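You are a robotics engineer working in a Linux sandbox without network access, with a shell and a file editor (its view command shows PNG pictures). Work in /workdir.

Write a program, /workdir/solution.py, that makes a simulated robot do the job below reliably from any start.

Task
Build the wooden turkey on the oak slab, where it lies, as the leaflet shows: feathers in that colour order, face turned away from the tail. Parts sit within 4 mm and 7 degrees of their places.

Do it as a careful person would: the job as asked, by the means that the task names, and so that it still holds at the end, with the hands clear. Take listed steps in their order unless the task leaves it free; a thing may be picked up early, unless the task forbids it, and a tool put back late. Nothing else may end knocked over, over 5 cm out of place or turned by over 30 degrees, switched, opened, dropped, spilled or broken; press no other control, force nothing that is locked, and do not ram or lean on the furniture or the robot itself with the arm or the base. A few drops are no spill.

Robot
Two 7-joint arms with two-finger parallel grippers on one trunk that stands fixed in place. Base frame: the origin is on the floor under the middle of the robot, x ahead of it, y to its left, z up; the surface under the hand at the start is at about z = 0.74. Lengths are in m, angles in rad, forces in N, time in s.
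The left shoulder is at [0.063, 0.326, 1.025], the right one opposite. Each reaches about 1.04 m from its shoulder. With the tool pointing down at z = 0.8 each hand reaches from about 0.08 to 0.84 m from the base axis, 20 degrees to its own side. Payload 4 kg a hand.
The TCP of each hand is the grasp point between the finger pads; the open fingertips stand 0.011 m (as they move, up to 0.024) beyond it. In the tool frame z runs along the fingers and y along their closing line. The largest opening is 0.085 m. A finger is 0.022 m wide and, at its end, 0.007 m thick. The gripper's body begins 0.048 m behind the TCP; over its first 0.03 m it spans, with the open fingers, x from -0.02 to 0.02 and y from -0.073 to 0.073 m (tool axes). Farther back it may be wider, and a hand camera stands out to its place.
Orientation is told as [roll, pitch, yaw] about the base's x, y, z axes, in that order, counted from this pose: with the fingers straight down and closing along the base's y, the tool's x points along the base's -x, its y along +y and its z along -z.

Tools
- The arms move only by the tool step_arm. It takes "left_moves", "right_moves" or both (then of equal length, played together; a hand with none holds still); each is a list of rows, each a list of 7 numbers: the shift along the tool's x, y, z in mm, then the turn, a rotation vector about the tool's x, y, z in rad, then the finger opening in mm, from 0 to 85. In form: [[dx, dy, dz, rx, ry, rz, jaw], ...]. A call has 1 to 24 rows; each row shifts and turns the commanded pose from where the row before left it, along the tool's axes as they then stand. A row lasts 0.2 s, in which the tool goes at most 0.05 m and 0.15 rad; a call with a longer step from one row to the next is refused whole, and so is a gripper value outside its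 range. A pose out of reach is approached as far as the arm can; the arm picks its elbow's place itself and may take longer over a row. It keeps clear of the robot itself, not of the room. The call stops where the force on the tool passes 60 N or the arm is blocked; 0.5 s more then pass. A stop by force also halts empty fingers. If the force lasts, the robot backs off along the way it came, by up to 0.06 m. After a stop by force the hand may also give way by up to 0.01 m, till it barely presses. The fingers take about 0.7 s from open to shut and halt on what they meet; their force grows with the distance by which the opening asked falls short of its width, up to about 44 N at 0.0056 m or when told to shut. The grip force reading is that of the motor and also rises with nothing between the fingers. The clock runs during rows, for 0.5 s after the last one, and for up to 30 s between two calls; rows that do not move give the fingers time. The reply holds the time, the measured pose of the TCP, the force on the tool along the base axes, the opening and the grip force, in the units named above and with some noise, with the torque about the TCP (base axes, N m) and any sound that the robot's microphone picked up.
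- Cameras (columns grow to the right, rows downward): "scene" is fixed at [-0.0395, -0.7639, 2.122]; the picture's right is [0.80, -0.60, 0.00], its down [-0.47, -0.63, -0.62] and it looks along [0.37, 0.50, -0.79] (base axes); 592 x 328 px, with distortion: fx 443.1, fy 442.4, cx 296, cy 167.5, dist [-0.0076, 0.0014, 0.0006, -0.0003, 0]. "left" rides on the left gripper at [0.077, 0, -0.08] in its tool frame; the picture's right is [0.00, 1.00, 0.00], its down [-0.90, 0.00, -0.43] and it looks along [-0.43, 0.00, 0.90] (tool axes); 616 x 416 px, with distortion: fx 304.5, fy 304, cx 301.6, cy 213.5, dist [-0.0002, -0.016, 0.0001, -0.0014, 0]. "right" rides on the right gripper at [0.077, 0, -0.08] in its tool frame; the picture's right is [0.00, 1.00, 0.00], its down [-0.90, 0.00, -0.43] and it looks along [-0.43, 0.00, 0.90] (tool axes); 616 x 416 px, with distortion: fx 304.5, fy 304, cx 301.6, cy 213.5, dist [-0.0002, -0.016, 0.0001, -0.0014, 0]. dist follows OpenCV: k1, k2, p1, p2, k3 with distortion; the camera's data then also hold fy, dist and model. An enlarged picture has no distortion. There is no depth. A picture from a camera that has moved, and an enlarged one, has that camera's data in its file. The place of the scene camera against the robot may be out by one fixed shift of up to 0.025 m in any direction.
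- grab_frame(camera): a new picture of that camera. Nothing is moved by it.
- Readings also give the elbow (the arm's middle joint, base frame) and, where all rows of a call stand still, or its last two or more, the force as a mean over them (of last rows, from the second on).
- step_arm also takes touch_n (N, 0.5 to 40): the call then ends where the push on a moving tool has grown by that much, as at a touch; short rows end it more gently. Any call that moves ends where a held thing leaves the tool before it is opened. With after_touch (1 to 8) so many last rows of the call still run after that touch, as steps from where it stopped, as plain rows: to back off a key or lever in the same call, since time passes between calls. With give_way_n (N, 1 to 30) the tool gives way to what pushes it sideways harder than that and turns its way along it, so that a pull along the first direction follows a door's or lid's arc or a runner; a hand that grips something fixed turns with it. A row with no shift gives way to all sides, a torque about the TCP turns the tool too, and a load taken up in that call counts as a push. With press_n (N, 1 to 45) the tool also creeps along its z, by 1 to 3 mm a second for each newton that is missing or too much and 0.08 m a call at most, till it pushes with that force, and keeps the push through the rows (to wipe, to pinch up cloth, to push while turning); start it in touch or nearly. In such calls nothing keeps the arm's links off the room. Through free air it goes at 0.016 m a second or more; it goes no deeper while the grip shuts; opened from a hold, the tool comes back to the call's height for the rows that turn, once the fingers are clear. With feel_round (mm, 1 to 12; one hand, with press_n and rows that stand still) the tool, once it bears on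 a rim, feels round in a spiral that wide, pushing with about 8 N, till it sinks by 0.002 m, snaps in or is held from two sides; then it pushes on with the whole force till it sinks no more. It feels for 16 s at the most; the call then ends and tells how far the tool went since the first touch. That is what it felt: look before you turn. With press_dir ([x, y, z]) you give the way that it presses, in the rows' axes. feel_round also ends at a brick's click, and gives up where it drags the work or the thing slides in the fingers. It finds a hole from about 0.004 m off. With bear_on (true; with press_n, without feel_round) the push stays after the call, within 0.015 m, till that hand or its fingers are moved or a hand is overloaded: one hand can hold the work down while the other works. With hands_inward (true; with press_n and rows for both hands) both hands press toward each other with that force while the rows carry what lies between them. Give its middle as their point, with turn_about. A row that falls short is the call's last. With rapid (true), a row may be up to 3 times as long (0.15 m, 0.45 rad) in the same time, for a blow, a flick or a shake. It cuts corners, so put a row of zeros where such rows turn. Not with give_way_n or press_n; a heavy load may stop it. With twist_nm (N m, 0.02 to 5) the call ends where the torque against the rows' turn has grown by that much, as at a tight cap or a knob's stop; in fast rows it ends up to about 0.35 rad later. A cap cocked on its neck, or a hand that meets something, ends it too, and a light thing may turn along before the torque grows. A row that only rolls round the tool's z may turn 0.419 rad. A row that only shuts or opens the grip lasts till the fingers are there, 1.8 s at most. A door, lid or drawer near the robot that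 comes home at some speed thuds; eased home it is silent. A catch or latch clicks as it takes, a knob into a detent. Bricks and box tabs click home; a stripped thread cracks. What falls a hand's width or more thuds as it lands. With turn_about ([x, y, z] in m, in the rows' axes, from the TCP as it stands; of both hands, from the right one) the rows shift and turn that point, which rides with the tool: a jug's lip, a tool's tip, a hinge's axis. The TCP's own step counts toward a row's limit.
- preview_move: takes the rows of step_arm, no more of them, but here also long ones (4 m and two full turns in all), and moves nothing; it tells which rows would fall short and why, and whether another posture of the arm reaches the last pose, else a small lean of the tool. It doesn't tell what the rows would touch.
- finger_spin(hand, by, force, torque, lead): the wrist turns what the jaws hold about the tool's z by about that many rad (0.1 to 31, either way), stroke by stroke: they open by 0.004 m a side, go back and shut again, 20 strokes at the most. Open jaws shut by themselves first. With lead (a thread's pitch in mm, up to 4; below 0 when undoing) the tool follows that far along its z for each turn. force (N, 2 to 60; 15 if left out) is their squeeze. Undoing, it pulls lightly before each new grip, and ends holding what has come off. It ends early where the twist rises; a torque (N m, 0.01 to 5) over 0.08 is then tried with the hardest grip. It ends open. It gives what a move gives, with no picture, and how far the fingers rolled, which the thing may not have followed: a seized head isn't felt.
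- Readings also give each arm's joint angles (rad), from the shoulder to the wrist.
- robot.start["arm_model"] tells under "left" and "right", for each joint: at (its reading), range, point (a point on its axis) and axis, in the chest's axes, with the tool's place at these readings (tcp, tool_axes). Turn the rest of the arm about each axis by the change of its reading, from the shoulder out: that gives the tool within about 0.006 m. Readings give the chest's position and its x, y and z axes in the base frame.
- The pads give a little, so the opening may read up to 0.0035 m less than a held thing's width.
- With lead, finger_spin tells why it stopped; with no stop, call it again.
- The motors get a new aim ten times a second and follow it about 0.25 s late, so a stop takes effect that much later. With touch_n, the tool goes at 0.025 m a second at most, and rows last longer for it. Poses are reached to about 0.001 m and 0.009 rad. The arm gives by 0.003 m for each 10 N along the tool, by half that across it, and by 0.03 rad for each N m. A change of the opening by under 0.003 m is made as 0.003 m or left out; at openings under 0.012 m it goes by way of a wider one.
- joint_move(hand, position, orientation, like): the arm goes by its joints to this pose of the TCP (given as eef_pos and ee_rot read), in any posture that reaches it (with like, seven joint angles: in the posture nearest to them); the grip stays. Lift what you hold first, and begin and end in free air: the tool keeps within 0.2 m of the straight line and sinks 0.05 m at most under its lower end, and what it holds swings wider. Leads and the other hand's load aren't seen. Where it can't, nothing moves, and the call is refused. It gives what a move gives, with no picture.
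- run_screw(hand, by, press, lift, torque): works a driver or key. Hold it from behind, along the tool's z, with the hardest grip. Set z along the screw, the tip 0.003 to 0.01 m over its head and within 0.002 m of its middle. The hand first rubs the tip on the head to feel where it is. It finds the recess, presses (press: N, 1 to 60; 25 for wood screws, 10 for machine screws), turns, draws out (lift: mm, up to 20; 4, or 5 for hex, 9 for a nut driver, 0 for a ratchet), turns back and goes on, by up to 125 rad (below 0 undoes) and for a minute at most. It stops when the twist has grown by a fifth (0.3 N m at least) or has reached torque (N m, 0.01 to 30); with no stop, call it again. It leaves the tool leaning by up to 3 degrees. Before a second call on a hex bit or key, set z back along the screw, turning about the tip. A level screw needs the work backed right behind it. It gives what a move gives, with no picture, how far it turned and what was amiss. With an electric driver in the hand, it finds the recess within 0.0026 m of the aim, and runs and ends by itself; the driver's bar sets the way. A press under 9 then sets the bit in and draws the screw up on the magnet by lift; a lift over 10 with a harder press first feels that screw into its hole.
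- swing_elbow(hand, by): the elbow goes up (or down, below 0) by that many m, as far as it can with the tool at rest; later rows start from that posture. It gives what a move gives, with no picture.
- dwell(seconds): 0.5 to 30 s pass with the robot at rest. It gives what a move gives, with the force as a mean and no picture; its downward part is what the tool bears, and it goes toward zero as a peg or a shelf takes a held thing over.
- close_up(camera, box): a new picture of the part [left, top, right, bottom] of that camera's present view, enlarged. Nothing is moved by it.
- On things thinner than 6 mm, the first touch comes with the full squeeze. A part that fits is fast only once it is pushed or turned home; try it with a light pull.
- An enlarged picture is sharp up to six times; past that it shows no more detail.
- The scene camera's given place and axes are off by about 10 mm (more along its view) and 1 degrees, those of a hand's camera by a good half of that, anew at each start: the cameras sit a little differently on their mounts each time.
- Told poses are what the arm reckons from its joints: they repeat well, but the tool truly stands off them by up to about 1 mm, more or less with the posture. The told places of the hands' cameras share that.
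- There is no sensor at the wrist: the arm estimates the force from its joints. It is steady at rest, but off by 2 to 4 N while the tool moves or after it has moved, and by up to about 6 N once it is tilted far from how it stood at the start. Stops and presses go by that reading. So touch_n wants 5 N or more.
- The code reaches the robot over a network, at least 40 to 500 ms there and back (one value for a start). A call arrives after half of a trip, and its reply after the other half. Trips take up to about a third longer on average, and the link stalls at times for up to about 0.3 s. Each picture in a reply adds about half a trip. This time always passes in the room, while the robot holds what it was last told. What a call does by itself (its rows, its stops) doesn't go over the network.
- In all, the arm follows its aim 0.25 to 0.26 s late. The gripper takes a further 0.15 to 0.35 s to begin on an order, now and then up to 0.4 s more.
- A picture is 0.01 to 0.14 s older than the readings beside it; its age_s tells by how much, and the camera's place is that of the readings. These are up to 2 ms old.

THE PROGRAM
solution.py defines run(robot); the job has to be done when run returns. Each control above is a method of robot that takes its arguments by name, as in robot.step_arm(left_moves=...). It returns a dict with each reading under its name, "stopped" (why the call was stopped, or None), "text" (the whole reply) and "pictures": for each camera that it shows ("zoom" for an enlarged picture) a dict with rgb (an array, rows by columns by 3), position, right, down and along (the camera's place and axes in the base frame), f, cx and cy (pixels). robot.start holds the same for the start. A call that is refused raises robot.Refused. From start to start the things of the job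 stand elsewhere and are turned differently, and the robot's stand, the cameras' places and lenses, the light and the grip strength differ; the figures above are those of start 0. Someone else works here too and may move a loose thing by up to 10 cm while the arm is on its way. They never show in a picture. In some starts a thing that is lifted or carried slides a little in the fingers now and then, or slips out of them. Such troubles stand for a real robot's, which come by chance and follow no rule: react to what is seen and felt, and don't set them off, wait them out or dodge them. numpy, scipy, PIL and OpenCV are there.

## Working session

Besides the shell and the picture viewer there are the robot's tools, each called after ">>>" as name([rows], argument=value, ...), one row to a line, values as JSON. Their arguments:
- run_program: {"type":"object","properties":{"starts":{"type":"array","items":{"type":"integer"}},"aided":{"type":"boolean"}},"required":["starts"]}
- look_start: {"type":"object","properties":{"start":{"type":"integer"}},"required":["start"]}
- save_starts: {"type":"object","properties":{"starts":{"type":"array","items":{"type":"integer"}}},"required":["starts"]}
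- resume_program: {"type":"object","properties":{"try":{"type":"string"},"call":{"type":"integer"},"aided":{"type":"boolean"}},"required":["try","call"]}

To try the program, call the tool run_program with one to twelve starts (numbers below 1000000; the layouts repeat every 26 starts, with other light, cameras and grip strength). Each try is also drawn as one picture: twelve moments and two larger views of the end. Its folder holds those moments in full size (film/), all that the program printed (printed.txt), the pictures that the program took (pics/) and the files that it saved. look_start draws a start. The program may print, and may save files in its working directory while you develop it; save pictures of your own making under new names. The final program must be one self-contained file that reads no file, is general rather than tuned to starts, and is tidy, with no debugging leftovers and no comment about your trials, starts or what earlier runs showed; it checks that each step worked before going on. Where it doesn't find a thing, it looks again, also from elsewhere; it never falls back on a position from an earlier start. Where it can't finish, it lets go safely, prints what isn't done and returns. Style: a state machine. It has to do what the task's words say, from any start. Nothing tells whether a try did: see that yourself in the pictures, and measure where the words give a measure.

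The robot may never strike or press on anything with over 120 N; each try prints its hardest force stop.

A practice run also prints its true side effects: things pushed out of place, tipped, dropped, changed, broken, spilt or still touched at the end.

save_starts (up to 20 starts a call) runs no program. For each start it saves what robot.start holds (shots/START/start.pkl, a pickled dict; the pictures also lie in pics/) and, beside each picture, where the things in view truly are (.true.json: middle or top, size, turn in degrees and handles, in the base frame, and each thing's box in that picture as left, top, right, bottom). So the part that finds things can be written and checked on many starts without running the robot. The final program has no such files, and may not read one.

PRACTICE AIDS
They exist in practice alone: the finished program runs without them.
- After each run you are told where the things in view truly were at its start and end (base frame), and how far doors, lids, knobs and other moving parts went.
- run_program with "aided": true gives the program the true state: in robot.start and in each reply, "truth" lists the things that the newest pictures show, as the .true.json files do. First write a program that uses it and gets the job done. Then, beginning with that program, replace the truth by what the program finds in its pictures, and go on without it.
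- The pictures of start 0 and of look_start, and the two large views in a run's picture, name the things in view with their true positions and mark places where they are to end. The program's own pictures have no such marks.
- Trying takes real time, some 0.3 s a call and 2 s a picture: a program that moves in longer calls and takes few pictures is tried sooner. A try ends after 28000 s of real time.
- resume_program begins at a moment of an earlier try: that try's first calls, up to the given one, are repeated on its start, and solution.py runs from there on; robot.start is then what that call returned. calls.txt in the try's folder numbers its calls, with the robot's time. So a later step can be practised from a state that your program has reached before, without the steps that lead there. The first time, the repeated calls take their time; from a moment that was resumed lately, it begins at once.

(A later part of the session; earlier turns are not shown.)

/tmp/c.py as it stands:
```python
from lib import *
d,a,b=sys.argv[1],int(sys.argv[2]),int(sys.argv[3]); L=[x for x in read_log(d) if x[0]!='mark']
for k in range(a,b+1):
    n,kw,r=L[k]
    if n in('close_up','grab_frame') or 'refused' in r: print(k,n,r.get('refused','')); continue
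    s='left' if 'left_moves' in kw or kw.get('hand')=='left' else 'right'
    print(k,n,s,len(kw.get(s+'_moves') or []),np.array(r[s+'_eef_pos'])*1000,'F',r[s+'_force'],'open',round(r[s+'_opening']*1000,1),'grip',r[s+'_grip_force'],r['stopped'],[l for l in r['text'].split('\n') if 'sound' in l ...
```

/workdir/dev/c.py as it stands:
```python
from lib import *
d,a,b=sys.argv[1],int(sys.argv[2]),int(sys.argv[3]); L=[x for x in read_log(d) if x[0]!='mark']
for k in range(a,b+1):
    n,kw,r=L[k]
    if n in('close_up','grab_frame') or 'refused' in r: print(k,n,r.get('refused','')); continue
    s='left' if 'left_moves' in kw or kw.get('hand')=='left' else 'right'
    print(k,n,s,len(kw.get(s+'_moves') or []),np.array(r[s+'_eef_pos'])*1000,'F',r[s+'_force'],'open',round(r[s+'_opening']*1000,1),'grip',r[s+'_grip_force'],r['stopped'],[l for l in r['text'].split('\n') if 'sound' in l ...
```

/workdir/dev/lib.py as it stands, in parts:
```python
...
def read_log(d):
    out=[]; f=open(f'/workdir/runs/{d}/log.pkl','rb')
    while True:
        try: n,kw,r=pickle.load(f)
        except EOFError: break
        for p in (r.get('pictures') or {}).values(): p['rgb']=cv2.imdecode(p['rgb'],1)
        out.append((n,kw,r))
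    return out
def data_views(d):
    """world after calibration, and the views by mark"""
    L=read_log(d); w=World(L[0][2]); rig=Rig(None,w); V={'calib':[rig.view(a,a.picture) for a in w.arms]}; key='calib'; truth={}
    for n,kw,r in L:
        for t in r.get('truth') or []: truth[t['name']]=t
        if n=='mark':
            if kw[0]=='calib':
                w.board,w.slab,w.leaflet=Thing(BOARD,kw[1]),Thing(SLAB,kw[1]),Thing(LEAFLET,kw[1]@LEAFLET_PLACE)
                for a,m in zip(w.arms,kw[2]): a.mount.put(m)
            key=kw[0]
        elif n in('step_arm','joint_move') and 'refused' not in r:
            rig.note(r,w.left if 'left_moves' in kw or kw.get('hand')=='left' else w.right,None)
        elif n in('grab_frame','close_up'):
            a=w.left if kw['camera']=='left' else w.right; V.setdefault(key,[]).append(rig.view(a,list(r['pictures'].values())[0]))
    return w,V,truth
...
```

>>> run_program(starts=[140,141,142,143,144,145,146,147,148,149,150,151])

```text
start 140: the program ran to its end; ended at 947 s after 551 calls; force stops 0; side effects: none; picture: runs/027_start140/film.png
truly, at the start (base frame, m): tail holder middle [0.75, -0.235, 0.807], turned -90.0 degrees; red feather middle [0.533, 0.315, 0.804], turned -90.0 degrees; orange feather middle [0.653, 0.195, 0.804], turned -90.0 degrees; yellow feather middle [0.533, 0.255, 0.804], turned -90.0 degrees; green feather middle [0.653, 0.315, 0.804], turned -90.0 degrees; yellow feather middle [0.653, 0.375, 0.804], turned -90.0 degrees; orange feather middle [0.533, 0.195, 0.804], turned -90.0 degrees; red feather middle [0.653, 0.255, 0.804], turned -90.0 degrees; turkey body middle [0.364, -0.12, 0.788], turned -156.0 degrees; turkey wing middle [0.645, -0.21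, 0.789], turned -90.0 degrees; turkey wing middle [0.645, -0.275, 0.789], turned -90.0 degrees; turkey head middle [0.835, -0.302, 0.75], turned -5.0 degrees; turkey hat middle [0.748, 0.029, 0.762], turned 24.0 degrees; wooden pumpkin middle [0.735, -0.063, 0.768], turned 56.0 degrees; oak slab middle [0.59, 0.025, 0.771], turned -90.0 degrees; turkey board middle [0.635, 0.025, 0.753], turned -90.0 degrees
truly, at the end (base frame, m): tail holder middle [0.63, 0.025, 0.821], turned -90.0 degrees; red feather middle [0.63, -0.059, 0.866], turned 90.0 degrees; orange feather middle [0.63, 0.088, 0.892], turned -90.0 degrees; yellow feather middle [0.63, -0.01, 0.91], turned -90.0 degrees; green feather middle [0.63, 0.025, 0.916], turned -90.0 degrees; yellow feather middle [0.63, 0.06, 0.91], turned -90.0 degrees; orange feather middle [0.63, -0.039, 0.892], turned -90.0 degrees; red feather middle [0.629, 0.109, 0.866], turned -90.0 degrees; turkey body middle [0.568, 0.025, 0.811], turned -90.0 degrees; turkey wing middle [0.567, 0.084, 0.842], turned -90.0 degrees; turkey wing middle [0.568, -0.034, 0.842], turned -90.0 degrees; turkey head middle [0.562, 0.025, 0.882], turned -90.0 degrees; turkey hat middle [0.568, 0.024, 0.927], turned 4.0 degrees; wooden pumpkin middle [0.563, -0.049, 0.8], turned 48.0 degrees
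seated 14 sim 946 calls 551 wall 1698 cpu 251

start 141: the program ran to its end; ended at 1060 s after 552 calls; force stops 0; side effects: none; picture: runs/027_start141/film.png
truly, at the start (base frame, m): tail holder middle [0.75, -0.235, 0.807], turned -90.0 degrees; red feather middle [0.533, 0.315, 0.804], turned -90.0 degrees; orange feather middle [0.653, 0.195, 0.804], turned -90.0 degrees; yellow feather middle [0.533, 0.255, 0.804], turned -90.0 degrees; green feather middle [0.653, 0.315, 0.804], turned -90.0 degrees; yellow feather middle [0.653, 0.375, 0.804], turned -90.0 degrees; orange feather middle [0.533, 0.195, 0.804], turned -90.0 degrees; red feather middle [0.653, 0.255, 0.804], turned -90.0 degrees; turkey body middle [0.616, -0.151, 0.796], turned -179.0 degrees; turkey wing middle [0.645, -0.21, 0.789], turned -90.0 degrees; turkey wing middle [0.645, -0.275, 0.789], turned -90.0 degrees; turkey head middle [0.631, -0.378, 0.75], turned 93.0 degrees; turkey hat middle [0.733, 0.129, 0.762], turned -141.0 degrees; wooden pumpkin middle [0.776, 0.003, 0.768], turned 92.0 degrees; oak slab middle [0.59, 0.025, 0.771], turned -90.0 degrees; turkey board middle [0.635, 0.025, 0.753], turned -90.0 degrees
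truly, at the end (base frame, m): tail holder middle [0.63, 0.025, 0.821], turned -90.0 degrees; red feather middle [0.631, -0.06, 0.866], turned 90.0 degrees; orange feather middle [0.63, 0.088, 0.892], turned -90.0 degrees; yellow feather middle [0.63, -0.01, 0.91], turned -90.0 degrees; green feather middle [0.63, 0.025, 0.916], turned -90.0 degrees; yellow feather middle [0.63, 0.059, 0.91], turned -90.0 degrees; orange feather middle [0.63, -0.039, 0.892], turned -90.0 degrees; red feather middle [0.631, 0.109, 0.866], turned -90.0 degrees; turkey body middle [0.568, 0.025, 0.811], turned -90.0 degrees; turkey wing middle [0.567, 0.083, 0.842], turned -90.0 degrees; turkey wing middle [0.569, -0.034, 0.842], turned 90.0 degrees; turkey head middle [0.562, 0.025, 0.882], turned -90.0 degrees; turkey hat middle [0.569, 0.024, 0.927], turned -162.0 degrees; wooden pumpkin middle [0.562, -0.049, 0.8], turned 104.0 degrees
seated 14 sim 1060 calls 552 wall 1769 cpu 254

start 142: the program ran to its end; ended at 918 s after 580 calls; force stops 0; side effects: none; picture: runs/027_start142/film.png
truly, at the start (base frame, m): tail holder middle [0.75, -0.235, 0.807], turned -90.0 degrees; red feather middle [0.533, 0.315, 0.804], turned -90.0 degrees; orange feather middle [0.653, 0.195, 0.804], turned -90.0 degrees; yellow feather middle [0.533, 0.255, 0.804], turned -90.0 degrees; green feather middle [0.653, 0.315, 0.804], turned -90.0 degrees; yellow feather middle [0.653, 0.375, 0.804], turned -90.0 degrees; orange feather middle [0.533, 0.195, 0.804], turned -90.0 degrees; red feather middle [0.653, 0.255, 0.804], turned -90.0 degrees; turkey body middle [0.539, -0.241, 0.796], turned -36.0 degrees; turkey wing middle [0.645, -0.21, 0.789], turned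 -90.0 degrees; turkey wing middle [0.645, -0.275, 0.789], turned -90.0 degrees; turkey head middle [0.601, -0.388, 0.75], turned -152.0 degrees; turkey hat middle [0.746, 0.126, 0.762], turned -172.0 degrees; wooden pumpkin middle [0.762, -0.019, 0.768], turned -18.0 degrees; oak slab middle [0.59, 0.025, 0.771], turned -90.0 degrees; turkey board middle [0.635, 0.025, 0.753], turned -90.0 degrees
truly, at the end (base frame, m): tail holder middle [0.631, 0.025, 0.821], turned -90.0 degrees; red feather middle [0.63, -0.06, 0.866], turned 90.0 degrees; orange feather middle [0.631, 0.088, 0.892], turned -90.0 degrees; yellow feather middle [0.631, -0.01, 0.91], turned -90.0 degrees; green feather middle [0.633, 0.024, 0.916], turned -90.0 degrees; yellow feather middle [0.631, 0.06, 0.91], turned -90.0 degrees; orange feather middle [0.63, -0.039, 0.892], turned -90.0 degrees; red feather middle [0.631, 0.109, 0.866], turned -90.0 degrees; turkey body middle [0.568, 0.025, 0.811], turned 90.0 degrees; turkey wing middle [0.568, 0.083, 0.842], turned -90.0 degrees; turkey wing middle [0.568, -0.034, 0.842], turned -90.0 degrees; turkey head middle [0.562, 0.024, 0.882], turned -90.0 degrees; turkey hat middle [0.569, 0.024, 0.927], turned 176.0 degrees; wooden pumpkin middle [0.562, -0.049, 0.8], turned -16.0 degrees
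seated 14 sim 918 calls 580 wall 1606 cpu 240

start 143: the program ran to its end; ended at 1252 s after 551 calls; force stops 0; side effects: none; picture: runs/027_start143/film.png
truly, at the start (base frame, m): tail holder middle [0.75, -0.235, 0.807], turned -90.0 degrees; red feather middle [0.533, 0.315, 0.804], turned -90.0 degrees; orange feather middle [0.653, 0.195, 0.804], turned -90.0 degrees; yellow feather middle [0.533, 0.255, 0.804], turned -90.0 degrees; green feather middle [0.653, 0.315, 0.804], turned -90.0 degrees; yellow feather middle [0.653, 0.375, 0.804], turned -90.0 degrees; orange feather middle [0.533, 0.195, 0.804], turned -90.0 degrees; red feather middle [0.653, 0.255, 0.804], turned -90.0 degrees; turkey body middle [0.301, -0.104, 0.788], turned 107.0 degrees; turkey wing middle [0.645, -0.21, 0.789], turned -90.0 degrees; turkey wing middle [0.645, -0.275, 0.789], turned -90.0 degrees; turkey head middle [0.684, -0.212, 0.762], turned 117.0 degrees; turkey hat middle [0.721, 0.054, 0.762], turned 101.0 degrees; wooden pumpkin middle [0.744, -0.077, 0.768], turned 152.0 degrees; oak slab middle [0.59, 0.025, 0.771], turned -90.0 degrees; turkey board middle [0.635, 0.025, 0.753], turned -90.0 degrees
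truly, at the end (base frame, m): tail holder middle [0.63, 0.025, 0.821], turned -90.0 degrees; red feather middle [0.63, -0.06, 0.866], turned 90.0 degrees; orange feather middle [0.631, 0.088, 0.892], turned -90.0 degrees; yellow feather middle [0.63, -0.01, 0.91], turned -90.0 degrees; green feather middle [0.631, 0.024, 0.916], turned -90.0 degrees; yellow feather middle [0.63, 0.059, 0.91], turned -90.0 degrees; orange feather middle [0.631, -0.039, 0.892], turned -90.0 degrees; red feather middle [0.631, 0.109, 0.866], turned -90.0 degrees; turkey body middle [0.568, 0.025, 0.811], turned -90.0 degrees; turkey wing middle [0.568, 0.083, 0.842], turned -90.0 degrees; turkey wing middle [0.568, -0.034, 0.842], turned -90.0 degrees; turkey head middle [0.561, 0.024, 0.882], turned -90.0 degrees; turkey hat middle [0.568, 0.024, 0.927], turned 91.0 degrees; wooden pumpkin middle [0.562, -0.049, 0.8], turned 150.0 degrees
  refused joint_move it found no way there; nothing moved
  refused joint_move it found no way there; nothing moved
seated 14 sim 1251 calls 551 wall 2023 cpu 323

start 144: the program ran to its end; ended at 1052 s after 531 calls; force stops 0; side effects: none; picture: runs/027_start144/film.png
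truly, at the start (base frame, m): tail holder middle [0.75, -0.285, 0.807], turned -90.0 degrees; red feather middle [0.533, 0.265, 0.804], turned -90.0 degrees; orange feather middle [0.653, 0.145, 0.804], turned -90.0 degrees; yellow feather middle [0.533, 0.205, 0.804], turned -90.0 degrees; green feather middle [0.653, 0.265, 0.804], turned -90.0 degrees; yellow feather middle [0.653, 0.325, 0.804], turned -90.0 degrees; orange feather middle [0.533, 0.145, 0.804], turned -90.0 degrees; red feather middle [0.653, 0.205, 0.804], turned -90.0 degrees; turkey body middle [0.416, -0.172, 0.788], turned -1.0 degrees; turkey wing middle [0.645, -0.26, 0.789], turned -90.0 degrees; turkey wing middle [0.645, -0.325, 0.789], turned -90.0 degrees; turkey head middle [0.55, -0.444, 0.754], turned -109.0 degrees; turkey hat middle [0.771, 0.071, 0.762], turned 42.0 degrees; wooden pumpkin middle [0.734, -0.105, 0.768], turned 59.0 degrees; oak slab middle [0.59, -0.025, 0.771], turned -90.0 degrees; turkey board middle [0.635, -0.025, 0.753], turned -90.0 degrees
truly, at the end (base frame, m): tail holder middle [0.63, -0.025, 0.821], turned -90.0 degrees; red feather middle [0.63, -0.11, 0.866], turned -90.0 degrees; orange feather middle [0.63, 0.038, 0.892], turned -90.0 degrees; yellow feather middle [0.628, -0.06, 0.91], turned -90.0 degrees; green feather middle [0.63, -0.025, 0.916], turned -90.0 degrees; yellow feather middle [0.63, 0.009, 0.91], turned -90.0 degrees; orange feather middle [0.63, -0.089, 0.892], turned -90.0 degrees; red feather middle [0.63, 0.059, 0.866], turned -90.0 degrees; turkey body middle [0.568, -0.025, 0.811], turned 90.0 degrees; turkey wing middle [0.567, 0.033, 0.842], turned -90.0 degrees; turkey wing middle [0.569, -0.084, 0.842],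 turned -90.0 degrees; turkey head middle [0.561, -0.025, 0.882], turned -90.0 degrees; turkey hat middle [0.568, -0.025, 0.927], turned 21.0 degrees; wooden pumpkin middle [0.562, -0.099, 0.8], turned 41.0 degrees
seated 14 sim 1052 calls 531 wall 1736 cpu 240

start 145: the program ran to its end; ended at 1107 s after 564 calls; force stops 0; side effects: none; picture: runs/027_start145/film.png
truly, at the start (base frame, m): tail holder middle [0.75, -0.235, 0.807], turned -90.0 degrees; red feather middle [0.533, 0.315, 0.804], turned -90.0 degrees; orange feather middle [0.653, 0.195, 0.804], turned -90.0 degrees; yellow feather middle [0.533, 0.255, 0.804], turned -90.0 degrees; green feather middle [0.653, 0.315, 0.804], turned -90.0 degrees; yellow feather middle [0.653, 0.375, 0.804], turned -90.0 degrees; orange feather middle [0.533, 0.195, 0.804], turned -90.0 degrees; red feather middle [0.653, 0.255, 0.804], turned -90.0 degrees; turkey body middle [0.368, -0.141, 0.788], turned -61.0 degrees; turkey wing middle [0.645, -0.21, 0.789], turned -90.0 degrees; turkey wing middle [0.645, -0.275, 0.789], turned -90.0 degrees; turkey head middle [0.874, -0.231, 0.75], turned -78.0 degrees; turkey hat middle [0.741, 0.128, 0.762], turned 116.0 degrees; wooden pumpkin middle [0.749, -0.076, 0.768], turned -164.0 degrees; oak slab middle [0.59, 0.025, 0.771], turned -90.0 degrees; turkey board middle [0.635, 0.025, 0.753], turned -90.0 degrees
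truly, at the end (base frame, m): tail holder middle [0.63, 0.025, 0.821], turned -90.0 degrees; red feather middle [0.63, -0.06, 0.866], turned 90.0 degrees; orange feather middle [0.63, 0.088, 0.892], turned -90.0 degrees; yellow feather middle [0.63, -0.01, 0.91], turned -90.0 degrees; green feather middle [0.63, 0.025, 0.916], turned -90.0 degrees; yellow feather middle [0.629, 0.059, 0.91], turned -90.0 degrees; orange feather middle [0.63, -0.039, 0.892], turned -90.0 degrees; red feather middle [0.629, 0.109, 0.866], turned -90.0 degrees; turkey body middle [0.568, 0.025, 0.811], turned -90.0 degrees; turkey wing middle [0.567, 0.083, 0.842], turned -90.0 degrees; turkey wing middle [0.568, -0.034, 0.842], turned -90.0 degrees; turkey head middle [0.562, 0.024, 0.882], turned -90.0 degrees; turkey hat middle [0.568, 0.024, 0.927], turned 130.0 degrees; wooden pumpkin middle [0.562, -0.049, 0.8], turned -166.0 degrees
pick: the pumpkin is not where it was
  refused joint_move it found no way there; nothing moved
seated 14 sim 1107 calls 564 wall 1857 cpu 285

start 146: the program ran to its end; ended at 1082 s after 600 calls; force stops 0; side effects: none; picture: runs/027_start146/film.png
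truly, at the start (base frame, m): tail holder middle [0.75, -0.235, 0.807], turned -90.0 degrees; red feather middle [0.533, 0.315, 0.804], turned -90.0 degrees; orange feather middle [0.653, 0.195, 0.804], turned -90.0 degrees; yellow feather middle [0.533, 0.255, 0.804], turned -90.0 degrees; green feather middle [0.653, 0.315, 0.804], turned -90.0 degrees; yellow feather middle [0.653, 0.375, 0.804], turned -90.0 degrees; orange feather middle [0.533, 0.195, 0.804], turned -90.0 degrees; red feather middle [0.653, 0.255, 0.804], turned -90.0 degrees; turkey body middle [0.405, -0.149, 0.788], turned 18.0 degrees; turkey wing middle [0.645, -0.21, 0.789], turned -90.0 degrees; turkey wing middle [0.645, -0.275, 0.789], turned -90.0 degrees; turkey head middle [0.6, -0.269, 0.758], turned -15.0 degrees; turkey hat middle [0.74, 0.085, 0.762], turned -90.0 degrees; oak slab middle [0.59, 0.025, 0.771], turned -90.0 degrees; turkey board middle [0.635, 0.025, 0.753], turned -90.0 degrees
truly, at the end (base frame, m): tail holder middle [0.63, 0.025, 0.821], turned -90.0 degrees; red feather middle [0.631, -0.06, 0.866], turned 90.0 degrees; orange feather middle [0.63, 0.088, 0.892], turned -90.0 degrees; yellow feather middle [0.63, -0.01, 0.91], turned -90.0 degrees; green feather middle [0.632, 0.025, 0.916], turned -90.0 degrees; yellow feather middle [0.63, 0.06, 0.91], turned -90.0 degrees; orange feather middle [0.63, -0.039, 0.892], turned -90.0 degrees; red feather middle [0.63, 0.109, 0.866], turned -90.0 degrees; turkey body middle [0.568, 0.025, 0.811], turned -90.0 degrees; turkey wing middle [0.568, 0.084, 0.842], turned -90.0 degrees; turkey wing middle [0.568, -0.034, 0.842], turned -90.0 degrees; turkey head middle [0.562, 0.024, 0.882], turned -90.0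 degrees; turkey hat middle [0.569, 0.024, 0.927], turned -102.0 degrees; wooden pumpkin middle [0.562, -0.049, 0.8], turned -58.0 degrees
seated 14 sim 1082 calls 600 wall 1717 cpu 212

start 147: the program ran to its end; ended at 1007 s after 574 calls; force stops 0; side effects: none; picture: runs/027_start147/film.png
truly, at the start (base frame, m): tail holder middle [0.75, -0.235, 0.807], turned -90.0 degrees; red feather middle [0.533, 0.315, 0.804], turned -90.0 degrees; orange feather middle [0.653, 0.195, 0.804], turned -90.0 degrees; yellow feather middle [0.533, 0.255, 0.804], turned -90.0 degrees; green feather middle [0.653, 0.315, 0.804], turned -90.0 degrees; yellow feather middle [0.653, 0.375, 0.804], turned -90.0 degrees; orange feather middle [0.533, 0.195, 0.804], turned -90.0 degrees; red feather middle [0.653, 0.255, 0.804], turned -90.0 degrees; turkey body middle [0.61, -0.162, 0.785], turned -118.0 degrees; turkey wing middle [0.648, -0.213, 0.789], turned -91.0 degrees; turkey wing middle [0.645, -0.275, 0.789], turned -90.0 degrees; turkey head middle [0.855, -0.293, 0.75], turned -33.0 degrees; turkey hat middle [0.767, 0.079, 0.762], turned -165.0 degrees; wooden pumpkin middle [0.74, -0.035, 0.768], turned -90.0 degrees; oak slab middle [0.59, 0.025, 0.771], turned -90.0 degrees; turkey board middle [0.635, 0.025, 0.753], turned -90.0 degrees
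truly, at the end (base frame, m): tail holder middle [0.63, 0.025, 0.821], turned -90.0 degrees; red feather middle [0.631, -0.059, 0.866], turned 90.0 degrees; orange feather middle [0.63, 0.088, 0.892], turned -90.0 degrees; yellow feather middle [0.63, -0.01, 0.91], turned -90.0 degrees; green feather middle [0.629, 0.025, 0.916], turned -90.0 degrees; yellow feather middle [0.63, 0.06, 0.91], turned -90.0 degrees; orange feather middle [0.631, -0.038, 0.892], turned -90.0 degrees; red feather middle [0.629, 0.109, 0.866], turned -90.0 degrees; turkey body middle [0.569, 0.025, 0.811], turned -90.0 degrees; turkey wing middle [0.568, 0.084, 0.842], turned -90.0 degrees; turkey wing middle [0.568, -0.033, 0.842], turned -90.0 degrees; turkey head middle [0.561, 0.026, 0.882], turned -90.0 degrees; turkey hat middle [0.565, 0.025, 0.927], turned -176.0 degrees; wooden pumpkin middle [0.563, -0.049, 0.8], turned -102.0 degrees
  refused joint_move it found no way there; nothing moved
seated 14 sim 1007 calls 574 wall 1732 cpu 247

start 148: the program ran to its end; ended at 1399 s after 667 calls; force stops 0; side effects: none; picture: runs/027_start148/film.png
truly, at the start (base frame, m): tail holder middle [0.75, -0.185, 0.807], turned -90.0 degrees; red feather middle [0.533, 0.365, 0.804], turned -90.0 degrees; orange feather middle [0.653, 0.245, 0.804], turned -90.0 degrees; yellow feather middle [0.533, 0.305, 0.804], turned -90.0 degrees; green feather middle [0.653, 0.365, 0.804], turned -90.0 degrees; yellow feather middle [0.653, 0.425, 0.804], turned -90.0 degrees; orange feather middle [0.533, 0.245, 0.804], turned -90.0 degrees; red feather middle [0.653, 0.305, 0.804], turned -90.0 degrees; turkey body middle [0.708, -0.348, 0.788], turned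 -75.0 degrees; turkey wing middle [0.645, -0.16, 0.789], turned -90.0 degrees; turkey wing middle [0.645, -0.225, 0.789], turned -90.0 degrees; turkey head middle [0.735, -0.056, 0.758], turned -170.0 degrees; turkey hat middle [0.771, 0.12, 0.762], turned -104.0 degrees; wooden pumpkin middle [0.708, 0.021, 0.768], turned 2.0 degrees; oak slab middle [0.59, 0.075, 0.771], turned -90.0 degrees; turkey board middle [0.635, 0.075, 0.753], turned -90.0 degrees
truly, at the end (base frame, m): tail holder middle [0.63, 0.075, 0.821], turned -90.0 degrees; red feather middle [0.632, -0.009, 0.866], turned 90.0 degrees; orange feather middle [0.631, 0.138, 0.892], turned -90.0 degrees; yellow feather middle [0.63, 0.04, 0.91], turned -90.0 degrees; green feather middle [0.632, 0.075, 0.916], turned -90.0 degrees; yellow feather middle [0.63, 0.11, 0.91], turned -90.0 degrees; orange feather middle [0.631, 0.012, 0.892], turned -90.0 degrees; red feather middle [0.63, 0.159, 0.866], turned -90.0 degrees; turkey body middle [0.568, 0.075, 0.811], turned 90.0 degrees; turkey wing middle [0.568, 0.133, 0.842], turned -90.0 degrees; turkey wing middle [0.568, 0.016, 0.842], turned -90.0 degrees; turkey head middle [0.561, 0.075, 0.882], turned -90.0 degrees; turkey hat middle [0.568, 0.075, 0.927], turned -106.0 degrees; wooden pumpkin middle [0.562, 0.001, 0.8], turned -21.0 degrees
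release: the yellow feather is not in its place
pick: the yellow feather is not where it was
aim: the yellow feather and its place are not clearly seen
seated 14 sim 1399 calls 667 wall 2127 cpu 349

start 149: the program ran to its end; ended at 1010 s after 546 calls; force stops 0; side effects: none; picture: runs/027_start149/film.png
truly, at the start (base frame, m): tail holder middle [0.75, -0.235, 0.807], turned -90.0 degrees; red feather middle [0.533, 0.315, 0.804], turned -90.0 degrees; orange feather middle [0.653, 0.195, 0.804], turned -90.0 degrees; yellow feather middle [0.533, 0.255, 0.804], turned -90.0 degrees; green feather middle [0.653, 0.315, 0.804], turned -90.0 degrees; yellow feather middle [0.653, 0.375, 0.804], turned -90.0 degrees; orange feather middle [0.533, 0.195, 0.804], turned -90.0 degrees; red feather middle [0.653, 0.255, 0.804], turned -90.0 degrees; turkey body middle [0.606, -0.143, 0.796], turned 168.0 degrees; turkey wing middle [0.645, -0.21, 0.789], turned -90.0 degrees; turkey wing middle [0.645, -0.275, 0.789], turned -90.0 degrees; turkey head middle [0.677, -0.362, 0.757], turned -167.0 degrees; turkey hat middle [0.728, 0.099, 0.762], turned -166.0 degrees; wooden pumpkin middle [0.769, -0.028, 0.768], turned 62.0 degrees; oak slab middle [0.59, 0.025, 0.771], turned -90.0 degrees; turkey board middle [0.635, 0.025, 0.753], turned -90.0 degrees
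truly, at the end (base frame, m): tail holder middle [0.63, 0.025, 0.821], turned -90.0 degrees; red feather middle [0.63, -0.06, 0.866], turned 90.0 degrees; orange feather middle [0.63, 0.088, 0.892], turned -90.0 degrees; yellow feather middle [0.63, -0.01, 0.91], turned -90.0 degrees; green feather middle [0.63, 0.025, 0.916], turned -90.0 degrees; yellow feather middle [0.63, 0.059, 0.91], turned -90.0 degrees; orange feather middle [0.63, -0.039, 0.892], turned -90.0 degrees; red feather middle [0.629, 0.109, 0.866], turned -90.0 degrees; turkey body middle [0.568, 0.025, 0.811], turned -90.0 degrees; turkey wing middle [0.567, 0.083, 0.842], turned -90.0 degrees; turkey wing middle [0.568, -0.034, 0.842], turned -90.0 degrees; turkey head middle [0.562, 0.024, 0.882], turned -90.0 degrees; turkey hat middle [0.569, 0.024, 0.927], turned 180.0 degrees; wooden pumpkin middle [0.562, -0.049, 0.8], turned 82.0 degrees
  refused joint_move it found no way there; nothing moved
  refused joint_move it found no way there; nothing moved
  refused joint_move it found no way there; nothing moved
carry: the right arm refused a move: it found no way there; nothing moved
  refused joint_move it found no way there; nothing moved
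  refused joint_move it found no way there; nothing moved
seated 14 sim 1010 calls 546 wall 1681 cpu 232

start 150: the program ran to its end; ended at 1081 s after 559 calls; force stops 0; side effects: none; picture: runs/027_start150/film.png
truly, at the start (base frame, m): tail holder middle [0.75, -0.285, 0.807], turned -90.0 degrees; red feather middle [0.533, 0.265, 0.804], turned -90.0 degrees; orange feather middle [0.653, 0.145, 0.804], turned -90.0 degrees; yellow feather middle [0.533, 0.205, 0.804], turned -90.0 degrees; green feather middle [0.653, 0.265, 0.804], turned -90.0 degrees; yellow feather middle [0.653, 0.325, 0.804], turned -90.0 degrees; orange feather middle [0.533, 0.145, 0.804], turned -90.0 degrees; red feather middle [0.653, 0.205, 0.804], turned -90.0 degrees; turkey body middle [0.456, -0.167, 0.788], turned -77.0 degrees; turkey wing middle [0.645, -0.26, 0.789], turned -90.0 degrees; turkey wing middle [0.645, -0.325, 0.789], turned -90.0 degrees; turkey head middle [0.57, -0.373, 0.759], turned -21.0 degrees; turkey hat middle [0.753, 0.082, 0.762], turned 141.0 degrees; wooden pumpkin middle [0.773, -0.061, 0.768], turned 31.0 degrees; oak slab middle [0.59, -0.025, 0.771], turned -90.0 degrees; turkey board middle [0.635, -0.025, 0.753], turned -90.0 degrees
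truly, at the end (base frame, m): tail holder middle [0.63, -0.025, 0.821], turned -90.0 degrees; red feather middle [0.629, -0.11, 0.866], turned -90.0 degrees; orange feather middle [0.63, 0.038, 0.892], turned -90.0 degrees; yellow feather middle [0.63, -0.06, 0.91], turned -90.0 degrees; green feather middle [0.63, -0.026, 0.916], turned -90.0 degrees; yellow feather middle [0.63, 0.009, 0.91], turned -90.0 degrees; orange feather middle [0.63, -0.089, 0.892], turned -90.0 degrees; red feather middle [0.63, 0.059, 0.866], turned -90.0 degrees; turkey body middle [0.568, -0.025, 0.811], turned -90.0 degrees; turkey wing middle [0.567, 0.033, 0.842], turned -90.0 degrees; turkey wing middle [0.569, -0.084, 0.842], turned -90.0 degrees; turkey head middle [0.562, -0.026, 0.882], turned -90.0 degrees; turkey hat middle [0.569, -0.026, 0.927], turned 133.0 degrees; wooden pumpkin middle [0.563, -0.099, 0.8], turned 44.0 degrees
pick: the body slipped out of the left hand
seated 14 sim 1080 calls 559 wall 1764 cpu 230

start 151: the program ran to its end; ended at 3096 s after 1055 calls; force stops 0; side effects: tk wing0 on the floor; picture: runs/027_start151/film.png
truly, at the start (base frame, m): tail holder middle [0.75, -0.235, 0.807], turned -90.0 degrees; red feather middle [0.533, 0.315, 0.804], turned -90.0 degrees; orange feather middle [0.653, 0.195, 0.804], turned -90.0 degrees; yellow feather middle [0.533, 0.255, 0.804], turned -90.0 degrees; green feather middle [0.653, 0.315, 0.804], turned -90.0 degrees; yellow feather middle [0.653, 0.375, 0.804], turned -90.0 degrees; orange feather middle [0.533, 0.195, 0.804], turned -90.0 degrees; red feather middle [0.653, 0.255, 0.804], turned -90.0 degrees; turkey body middle [0.673, -0.397, 0.788],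 turned 53.0 degrees; turkey wing middle [0.645, -0.21, 0.789], turned -90.0 degrees; turkey wing middle [0.645, -0.275, 0.789], turned -90.0 degrees; turkey head middle [0.438, -0.106, 0.75], turned -6.0 degrees; turkey hat middle [0.757, 0.119, 0.762], turned -18.0 degrees; wooden pumpkin middle [0.713, 0.007, 0.768], turned -79.0 degrees; oak slab middle [0.59, 0.025, 0.771], turned -90.0 degrees; turkey board middle [0.635, 0.025, 0.753], turned -90.0 degrees
truly, at the end (base frame, m): tail holder middle [0.63, 0.025, 0.821], turned -90.0 degrees; red feather middle [0.629, -0.06, 0.866], turned 90.0 degrees; orange feather middle [0.63, 0.088, 0.892], turned -90.0 degrees; yellow feather middle [0.631, -0.01, 0.91], turned -90.0 degrees; green feather middle [0.628, 0.024, 0.916], turned -90.0 degrees; yellow feather middle [0.63, 0.059, 0.91], turned -90.0 degrees; orange feather middle [0.63, -0.039, 0.892], turned -90.0 degrees; red feather middle [0.63, 0.109, 0.866], turned -90.0 degrees; turkey body middle [0.568, 0.025, 0.811], turned 89.0 degrees; turkey wing middle [0.339, 0.445, 0.003], turned -148.0 degrees; turkey wing middle [0.567, -0.034, 0.842], turned -91.0 degrees; turkey head middle [0.438, -0.106, 0.75], turned -6.0 degrees; turkey hat middle [0.757, 0.119, 0.762], turned -19.0 degrees; wooden pumpkin middle [0.562, -0.049, 0.8], turned -104.0 degrees
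  refused joint_move it found no way there; nothing moved
carry: the wing slipped out of the left hand
pick: the fingers shut to 0.0 mm on the wing
pick: no way to bring the wing to its place
locate: not found: wing
pick: the wing is not where it was
pick: the fingers shut to 0.0 mm on the wing
pick: no way to bring the wing to its place
pick: the fingers shut to 0.0 mm on the wing
pick: no free way for the right arm
pick: the wing is not where it was
pick: no way to bring the wing to its place
pick: no way to bring the wing to its place
not done: the wing
not done: the head
not done: the hat
seated 11 sim 3096 calls 1055 wall 3639 cpu 994
```

```bash
cd /workdir && cp plain_025.py solution.py; n=$(grep -n "TROUBLE" runs/027_start151/trace.txt | head -1 | cut -d: -f1); tail -n +$((n-8)) runs/027_start151/trace.txt | grep -v "identify\|park\|CHOOSE\|RECOVER\|CHECK_BOARD" | cut -c1-170 | head -120
```

```text
[406|814s] PICK wing
   take left w36 c3.3 at[ 5.81  0.   57.07] z[-0.5   0.   -0.87] dir [ 0.5   0.   -0.87] corr [ 0.99 -1.48 -1.49  0.01  0.04 -0.03] open 60
     opening 35.7 F [-1.4  0.6  2.8] err [ 0.12  0.43  0.37  0.16  0.08 -0.07]
[417|851s] DECIDE wing
   hold [0.9666518353320493] 0.97 moved(tool axes) [-0.99 -0.19  1.18 -0.71 -0.06 -0.42]
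[418|851s] CARRY wing
  TROUBLE CARRY the wing slipped out of the left hand
[426|876s] LOCATE wing
   examine wing [597.21   6.58 796.61] False [-0.4  -0.82  0.42]
   examine wing [ 309.38 -114.35  779.65] False [-0.4  -0.82  0.42]
   examine wing [653.52  87.72 778.45] False [-0.4  -0.82  0.42]
   examine wing [587.8  -68.44 833.81] False [-0.4  -0.82  0.42]
   examine wing [566.2  -13.01 819.81] False [-0.4  -0.82  0.42]
   examine wing [580.61  59.07 833.81] False [-0.4  -0.82  0.42]
   examine wing [ 721.08 -564.71  756.45] False [-0.4  -0.82  0.42]
   examine wing [662.66   2.19 796.61] True [0.02 1.   0.08]
[479|1028s] PICK wing
   take left w6 c12.7 at[ 1.42 21.76 -8.01] z[ 0.   -0.49  0.87] dir [-0.26 -0.87 -0.42] corr [-0.46  0.07  1.7   0.2  -0.26  0.17] open 30
  TROUBLE PICK the fingers shut to 0.0 mm on the wing
[490|1068s] LOCATE wing
   examine wing [ 393.17 -294.56  756.79] False [0.02 1.   0.08]
   examine wing [588.27  -5.76 796.7 ] False [0.02 1.   0.08]
   examine wing [554.31 -17.82 833.9 ] False [0.02 1.   0.08]
   examine wing [ 670.2  -311.71  787.99] False [0.02 1.   0.08]
   examine wing [ 456.1  -662.43  779.99] False [0.02 1.   0.08]
   examine wing [ 472.28 -384.45  779.99] False [0.02 1.   0.08]
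   examine wing [156.93 258.7  779.99] True [-0.16  0.93 -0.32]
[543|1223s] PICK wing
  TROUBLE PICK no way to bring the wing to its place
[547|1250s] LOCATE wing
   examine wing [569.45  85.48 843.02] False [-0.16  0.93 -0.32]
   examine wing [284.92 349.99 779.87] False [-0.16  0.93 -0.32]
   examine wing [590.07 -74.12 820.  ] False [-0.16  0.93 -0.32]
   examine wing [ 426.   -363.84  779.87] False [-0.16  0.93 -0.32]
   examine wing [ 578.08 -423.62  779.87] False [-0.16  0.93 -0.32]
   examine wing [456.53 296.67 779.87] False [-0.16  0.93 -0.32]
   examine wing [162.58 256.81 793.87] False [-0.16  0.93 -0.32]
   examine wing [546.95 -12.69 820.  ] False [-0.16  0.93 -0.32]
   examine wing [ 96.74 154.7  756.67] False [-0.16  0.93 -0.32]
   examine wing [ 435.33 -569.3   756.67] False [-0.16  0.93 -0.32]
   examine wing [ 446.88 -661.77  756.67] False [-0.16  0.93 -0.32]
   examine wing [ 440.86 -634.29  779.87] False [-0.16  0.93 -0.32]
   examine wing [355.4  401.06 779.87] False [-0.16  0.93 -0.32]
   examine wing [ 221.93 -336.13  756.67] False [-0.16  0.93 -0.32]
   examine wing [470.4  399.7  779.87] False [-0.16  0.93 -0.32]
   examine wing [620.96  23.4  782.  ] False [-0.16  0.93 -0.32]
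  TROUBLE LOCATE not found: wing
[658|1642s] LOCATE wing
   examine wing [569.66  86.16 843.08] False [-0.16  0.93 -0.32]
   examine wing [184.36 424.61 793.72] True [-0.61  0.75 -0.27]
[673|1691s] PICK wing
  TROUBLE PICK the wing is not where it was
[680|1730s] LOCATE wing
   examine wing [568.96  85.07 843.09] False [-0.61  0.75 -0.27]
   examine wing [ 350.06 -188.43  756.46] False [-0.61  0.75 -0.27]
   examine wing [575.83 -27.66 834.07] False [-0.61  0.75 -0.27]
   examine wing [577.26  -2.09 796.87] False [-0.61  0.75 -0.27]
   examine wing [217.85 708.35 770.46] True [-0.7   0.59 -0.41]
[719|1861s] PICK wing
   take left w12 c8.3 at[-17.94   8.28  -3.9 ] z[ 0.82 -0.38  0.43] dir [-0.22  0.11 -0.97] corr [ 0.41  0.61  1.81 -0.19  1.09  1.74] open 36
  TROUBLE PICK the fingers shut to 0.0 mm on the wing
[732|1905s] LOCATE wing
   examine wing [569.06  84.83 843.05] False [-0.68  0.59 -0.43]
   examine wing [ 561.93 -589.38  779.58] False [-0.68  0.59 -0.43]
   examine wing [593.4  -18.85 796.82] True [ 0.08 -0.99  0.12]
[752|1971s] PICK wing
  TROUBLE PICK no way to bring the wing to its place
[755|1999s] LOCATE wing
   examine wing [569.18  85.27 843.06] False [ 0.08 -0.99  0.12]
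   examine wing [626.17  16.19 810.84] False [ 0.08 -0.99  0.12]
   examine wing [ 550.41 -621.87  756.38] False [ 0.08 -0.99  0.12]
   examine wing [ 269.13 -384.71  756.38] False [ 0.08 -0.99  0.12]
   examine wing [594.68 -24.32 810.84] False [ 0.08 -0.99  0.12]
   examine wing [ 420.5  -258.06  779.58] False [ 0.08 -0.99  0.12]
   examine wing [459.78 293.99 756.38] False [ 0.08 -0.99  0.12]
   examine wing [ 562.73 -440.37  779.58] False [ 0.08 -0.99  0.12]
   examine wing [562.66  -9.88 820.04] False [ 0.08 -0.99  0.12]
   examine wing [838.85 237.   770.38] False [ 0.08 -0.99  0.12]
   examine wing [275.35 236.3  756.38] False [ 0.08 -0.99  0.12]
   examine wing [163.81 255.67 793.58] False [ 0.08 -0.99  0.12]
   examine wing [298.72 332.79 779.58] False [ 0.08 -0.99  0.12]
   examine wing [661.64   3.78 796.84] False [ 0.08 -0.99  0.12]
   examine wing [ 268.75 -444.22  756.38] False [ 0.08 -0.99  0.12]
   examine wing [368.26 309.89 779.58] False [ 0.08 -0.99  0.12]
   examine wing [254.92 612.77 793.58] False [ 0.08 -0.99  0.12]
   examine wing [ 378.44 -622.11  779.58] False [ 0.08 -0.99  0.12]
   examine wing [660.05  84.3  763.58] False [ 0.08 -0.99  0.12]
   examine wing [558.06  67.65 820.04] False [ 0.08 -0.99  0.12]
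   examine wing [225.73 309.71 793.58] True [-0.34  0.12 -0.93]
[887|2454s] PICK wing
   take left w6 c2.8 at[  0.   -13.96  15.94] z[0.   0.87 0.5 ] dir [-0.19  0.8  -0.57] corr [-1.46  4.53  2.81  0.51  0.1  -1.63] open 30
  TROUBLE PICK the fingers shut to 0.0 mm on the wing
[898|2500s] LOCATE wing
   examine wing [569.85  85.35 843.06] False [-0.31  0.12 -0.94]
   examine wing [ 521.87 -389.01  756.5 ] False [-0.31  0.12 -0.94]
   examine wing [ 288.34 -360.35  756.5 ] True [-0.64  0.43 -0.64]
[921|2568s] PICK wing
  TROUBLE PICK no free way for the right arm
[925|2627s] PICK wing
  TROUBLE PICK the wing is not where it was
[929|2644s] LOCATE wing
   examine wing [568.63  84.98 843.14] False [-0.64  0.46 -0.62]
   examine wing [553.13 -20.12 834.12] False [-0.64  0.46 -0.62]
   examine wing [ 349.72 -188.22  756.77] False [-0.64  0.46 -0.62]
   examine wing [ 567.85 -440.62  779.97] False [-0.64  0.46 -0.62]
   examine wing [661.61  -0.07 796.92] False [-0.64  0.46 -0.62]
   examine wing [464.47 292.32 779.97] False [-0.64  0.46 -0.62]
   examine wing [574.61  -2.6  810.92] False [-0.64  0.46 -0.62]
   examine wing [615.62  20.4  782.12] False [-0.64  0.46 -0.62]
   examine wing [429.42 397.82 779.97] False [-0.64  0.46 -0.62]
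   examine wing [  99.29 -358.34  770.77] False [-0.64  0.46 -0.62]
   examine wing [ 430.88 -520.18  770.77] False [-0.64  0.46 -0.62]
   examine wing [ 470.92 -602.67  770.77] False [-0.64  0.46 -0.62]
   examine wing [568.41 417.39 770.77] False [-0.64  0.46 -0.62]
   examine wing [ 235.94 -619.77  741.97] False [-0.64  0.46 -0.62]
   examine wing [ 297.79 -325.25  793.97] False [-0.64  0.46 -0.62]
   examine wing [791.58  64.49 793.97] True [0.22 0.97 0.08]
[1030|2984s] PICK wing
  TROUBLE PICK no way to bring the wing to its place
[1032|2999s] LOCATE wing
```

View /workdir/runs/027_start151/film.png

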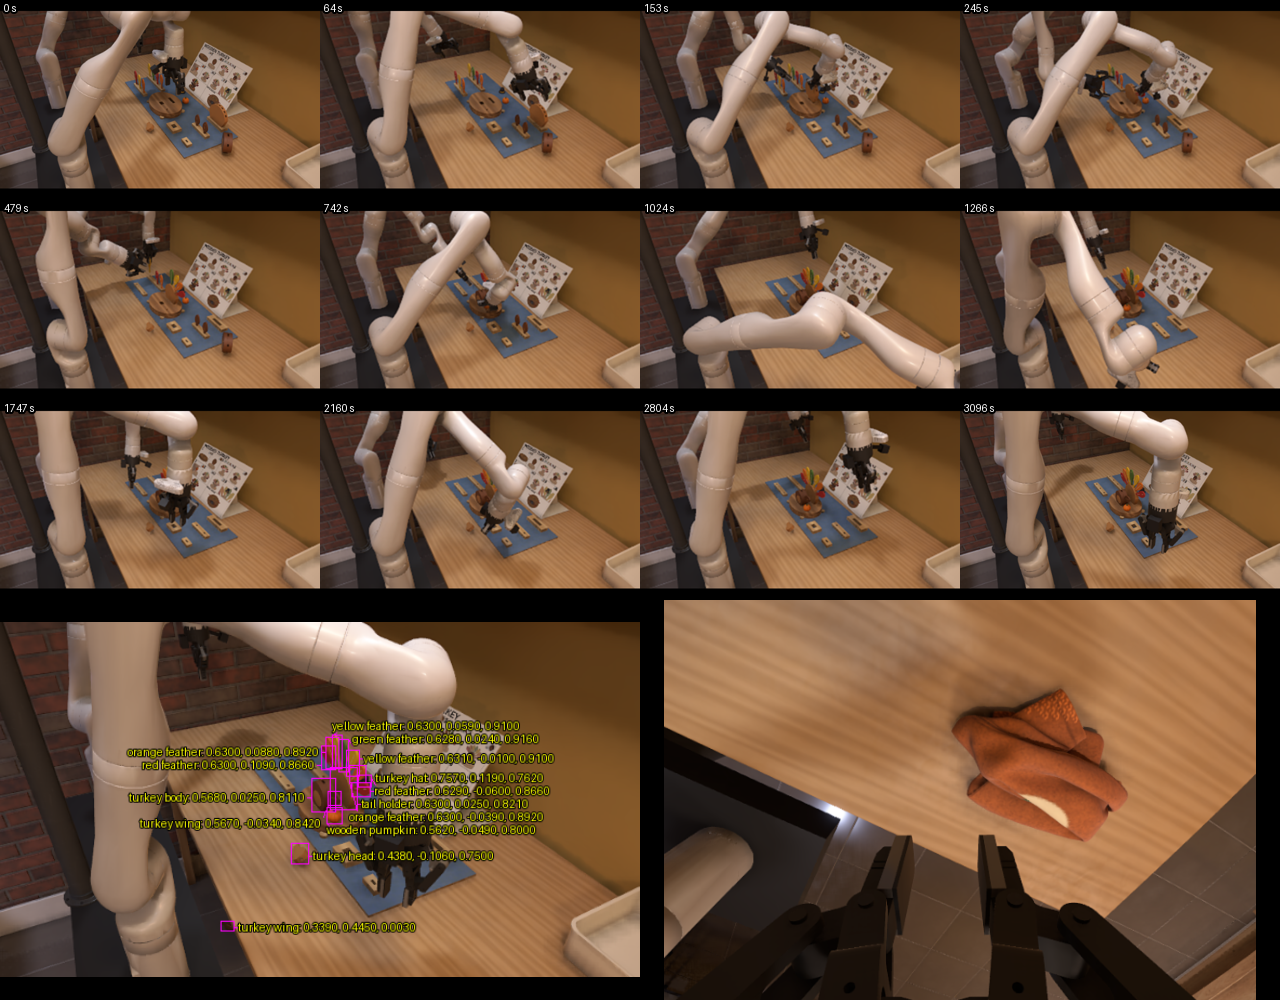

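```bash
cd /workdir/dev && ../py c.py 027_start151 412 425; ../py - <<'E'
from lib import *
L=[x for x in read_log('027_start151') if x[0]!='mark']
for k in range(416,423):
    n,kw,r=L[k]
    if 'refused' in r: print(k,n,kw,r); continue
    if n in('step_arm','joint_move'): print(k,n,{a:(len(b) if 'moves' in a else np.round(b,2) if a!='hand' else b) for a,b in kw.items()},r['time_s'],r['left_joint angles'],r['left_ee_rot'],r['text'][:200].replace('\n','|'))
E
```

```text
412 close_up 
413 step_arm left 2 [ 620.  -208.1  840.2] F [-0.7, -1.1, 0.7] open 59.8 grip 0.0 None []
414 step_arm left 8 [ 637.3 -207.9  810.9] F [1.1, -0.1, 1.7] open 59.8 grip 0.1 None []
415 step_arm left 3 [ 640.4 -208.4  804.8] F [-1.3, 0.7, 2.3] open 59.8 grip 0.0 None []
416 step_arm left 1 [ 640.3 -208.6  805.3] F [-1.4, 0.6, 2.8] open 35.7 grip 38.3 None []
417 step_arm left 5 [ 640.  -208.6  848.7] F [-0.1, 1.3, -0.3] open 35.7 grip 38.0 None []
418 close_up 
419 step_arm left 24 [564.9 150.6 874. ] F [-0.6, 2.5, 4.4] open 35.7 grip 37.6 None []
420 joint_move it found no way there; nothing moved
421 joint_move left 0 [402.4 144.6 800. ] F [-2.8, 0.5, 1.6] open 0.0 grip 30.0 stopped (left hand): the held thing left the tool; the commanded pose is now the measured one []
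422 step_arm left 1 [402.  144.1 799.6] F [-2.7, 0.9, 0.8] open 9.9 grip 0.2 None ['heard: thud']
423 step_arm left 6 [402.2 189.6 830.6] F [-1.7, 1.3, 1.4] open 9.9 grip 0.1 None []
424 step_arm left 17 [ 538.3   70.4 1039. ] F [-1.8, -0.5, -0.1] open 9.9 grip 0.1 None []
425 joint_move left 0 [ 538.8   70.6 1038.6] F [-0.7, -0.7, 0.7] open 9.9 grip 0.1 None []
416 step_arm {'left_moves': 1} 848.5 [0.909, 1.192, 0.028, 0.724, 0.478, 0.941, -1.136] [-0.002, 0.525, -3.138] time_s: 848.5|left_eef_pos: [0.6403, -0.2086, 0.8053]|left_ee_rot: [-0.002, 0.525, -3.138]|left_force: [-1.4, 0.6, 2.8]|left_mean force: [-1.42, 0.61, 2.67]|left_torque: [-0.04, -0.11, -0.05]|left_ope
417 step_arm {'left_moves': 5} 850.6 [0.908, 1.143, 0.017, 0.691, 0.464, 1.016, -1.094] [0.0, 0.525, -3.138] time_s: 850.6|left_eef_pos: [0.64, -0.2086, 0.8487]|left_ee_rot: [0.0, 0.525, -3.138]|left_force: [-0.1, 1.3, -0.3]|left_torque: [-0.03, -0.06, 0.09]|left_opening: 0.0357|left_grip_force: 38.0|left_jo
419 step_arm {'left_moves': 24} 860.2 [-0.939, 1.456, -1.271, 2.135, -0.319, -0.18, 0.565] [1.183, 0.225, -2.671] time_s: 860.2|left_eef_pos: [0.5649, 0.1506, 0.874]|left_ee_rot: [1.183, 0.225, -2.671]|left_force: [-0.6, 2.5, 4.4]|left_torque: [0.61, -0.06, 0.2]|left_opening: 0.0357|left_grip_force: 37.6|left_joi
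420 joint_move {'hand': 'left', 'position': [0.5298426104906868, 0.20583735450552848, 0.9603490829955423], 'like': [-0.3620851901942408, 0.5962216915227829, 0.0, 2.213138042435352, -1.6267465754932655, 1.1460909283600582, 1.4538323145833427], 'orientation': [1.1782446222439662, 0.22394761968494237, -2.673170700495209]} {'refused': 'it found no way there; nothing moved'}
421 joint_move {'hand': 'left', 'position': array([0.4 , 0.14, 0.8 ]), 'like': array([-0.65,  1.03, -0.64,  2.17, -0.97,  0.48,  1.01]), 'orientation': array([ 0.95, -0.13, -3.04])} 864.1 [-0.665, 1.038, -0.653, 2.176, -0.965, 0.469, 1.012] [0.955, -0.128, -3.039] time_s: 864.1|left_eef_pos: [0.4024, 0.1446, 0.8]|left_ee_rot: [0.955, -0.128, -3.039]|left_force: [-2.8, 0.5, 1.6]|left_torque: [0.18, -0.41, 0.62]|left_opening: 0.0|left_grip_force: 30.0|left_joint 
422 step_arm {'left_moves': 1} 865.6 [-0.665, 1.042, -0.654, 2.176, -0.967, 0.466, 1.014] [0.955, -0.129, -3.039] time_s: 865.6|left_eef_pos: [0.402, 0.1441, 0.7996]|left_ee_rot: [0.955, -0.129, -3.039]|left_force: [-2.7, 0.9, 0.8]|left_mean force: [-2.64, 0.91, 0.92]|left_torque: [0.11, -0.38, 0.63]|left_opening
```

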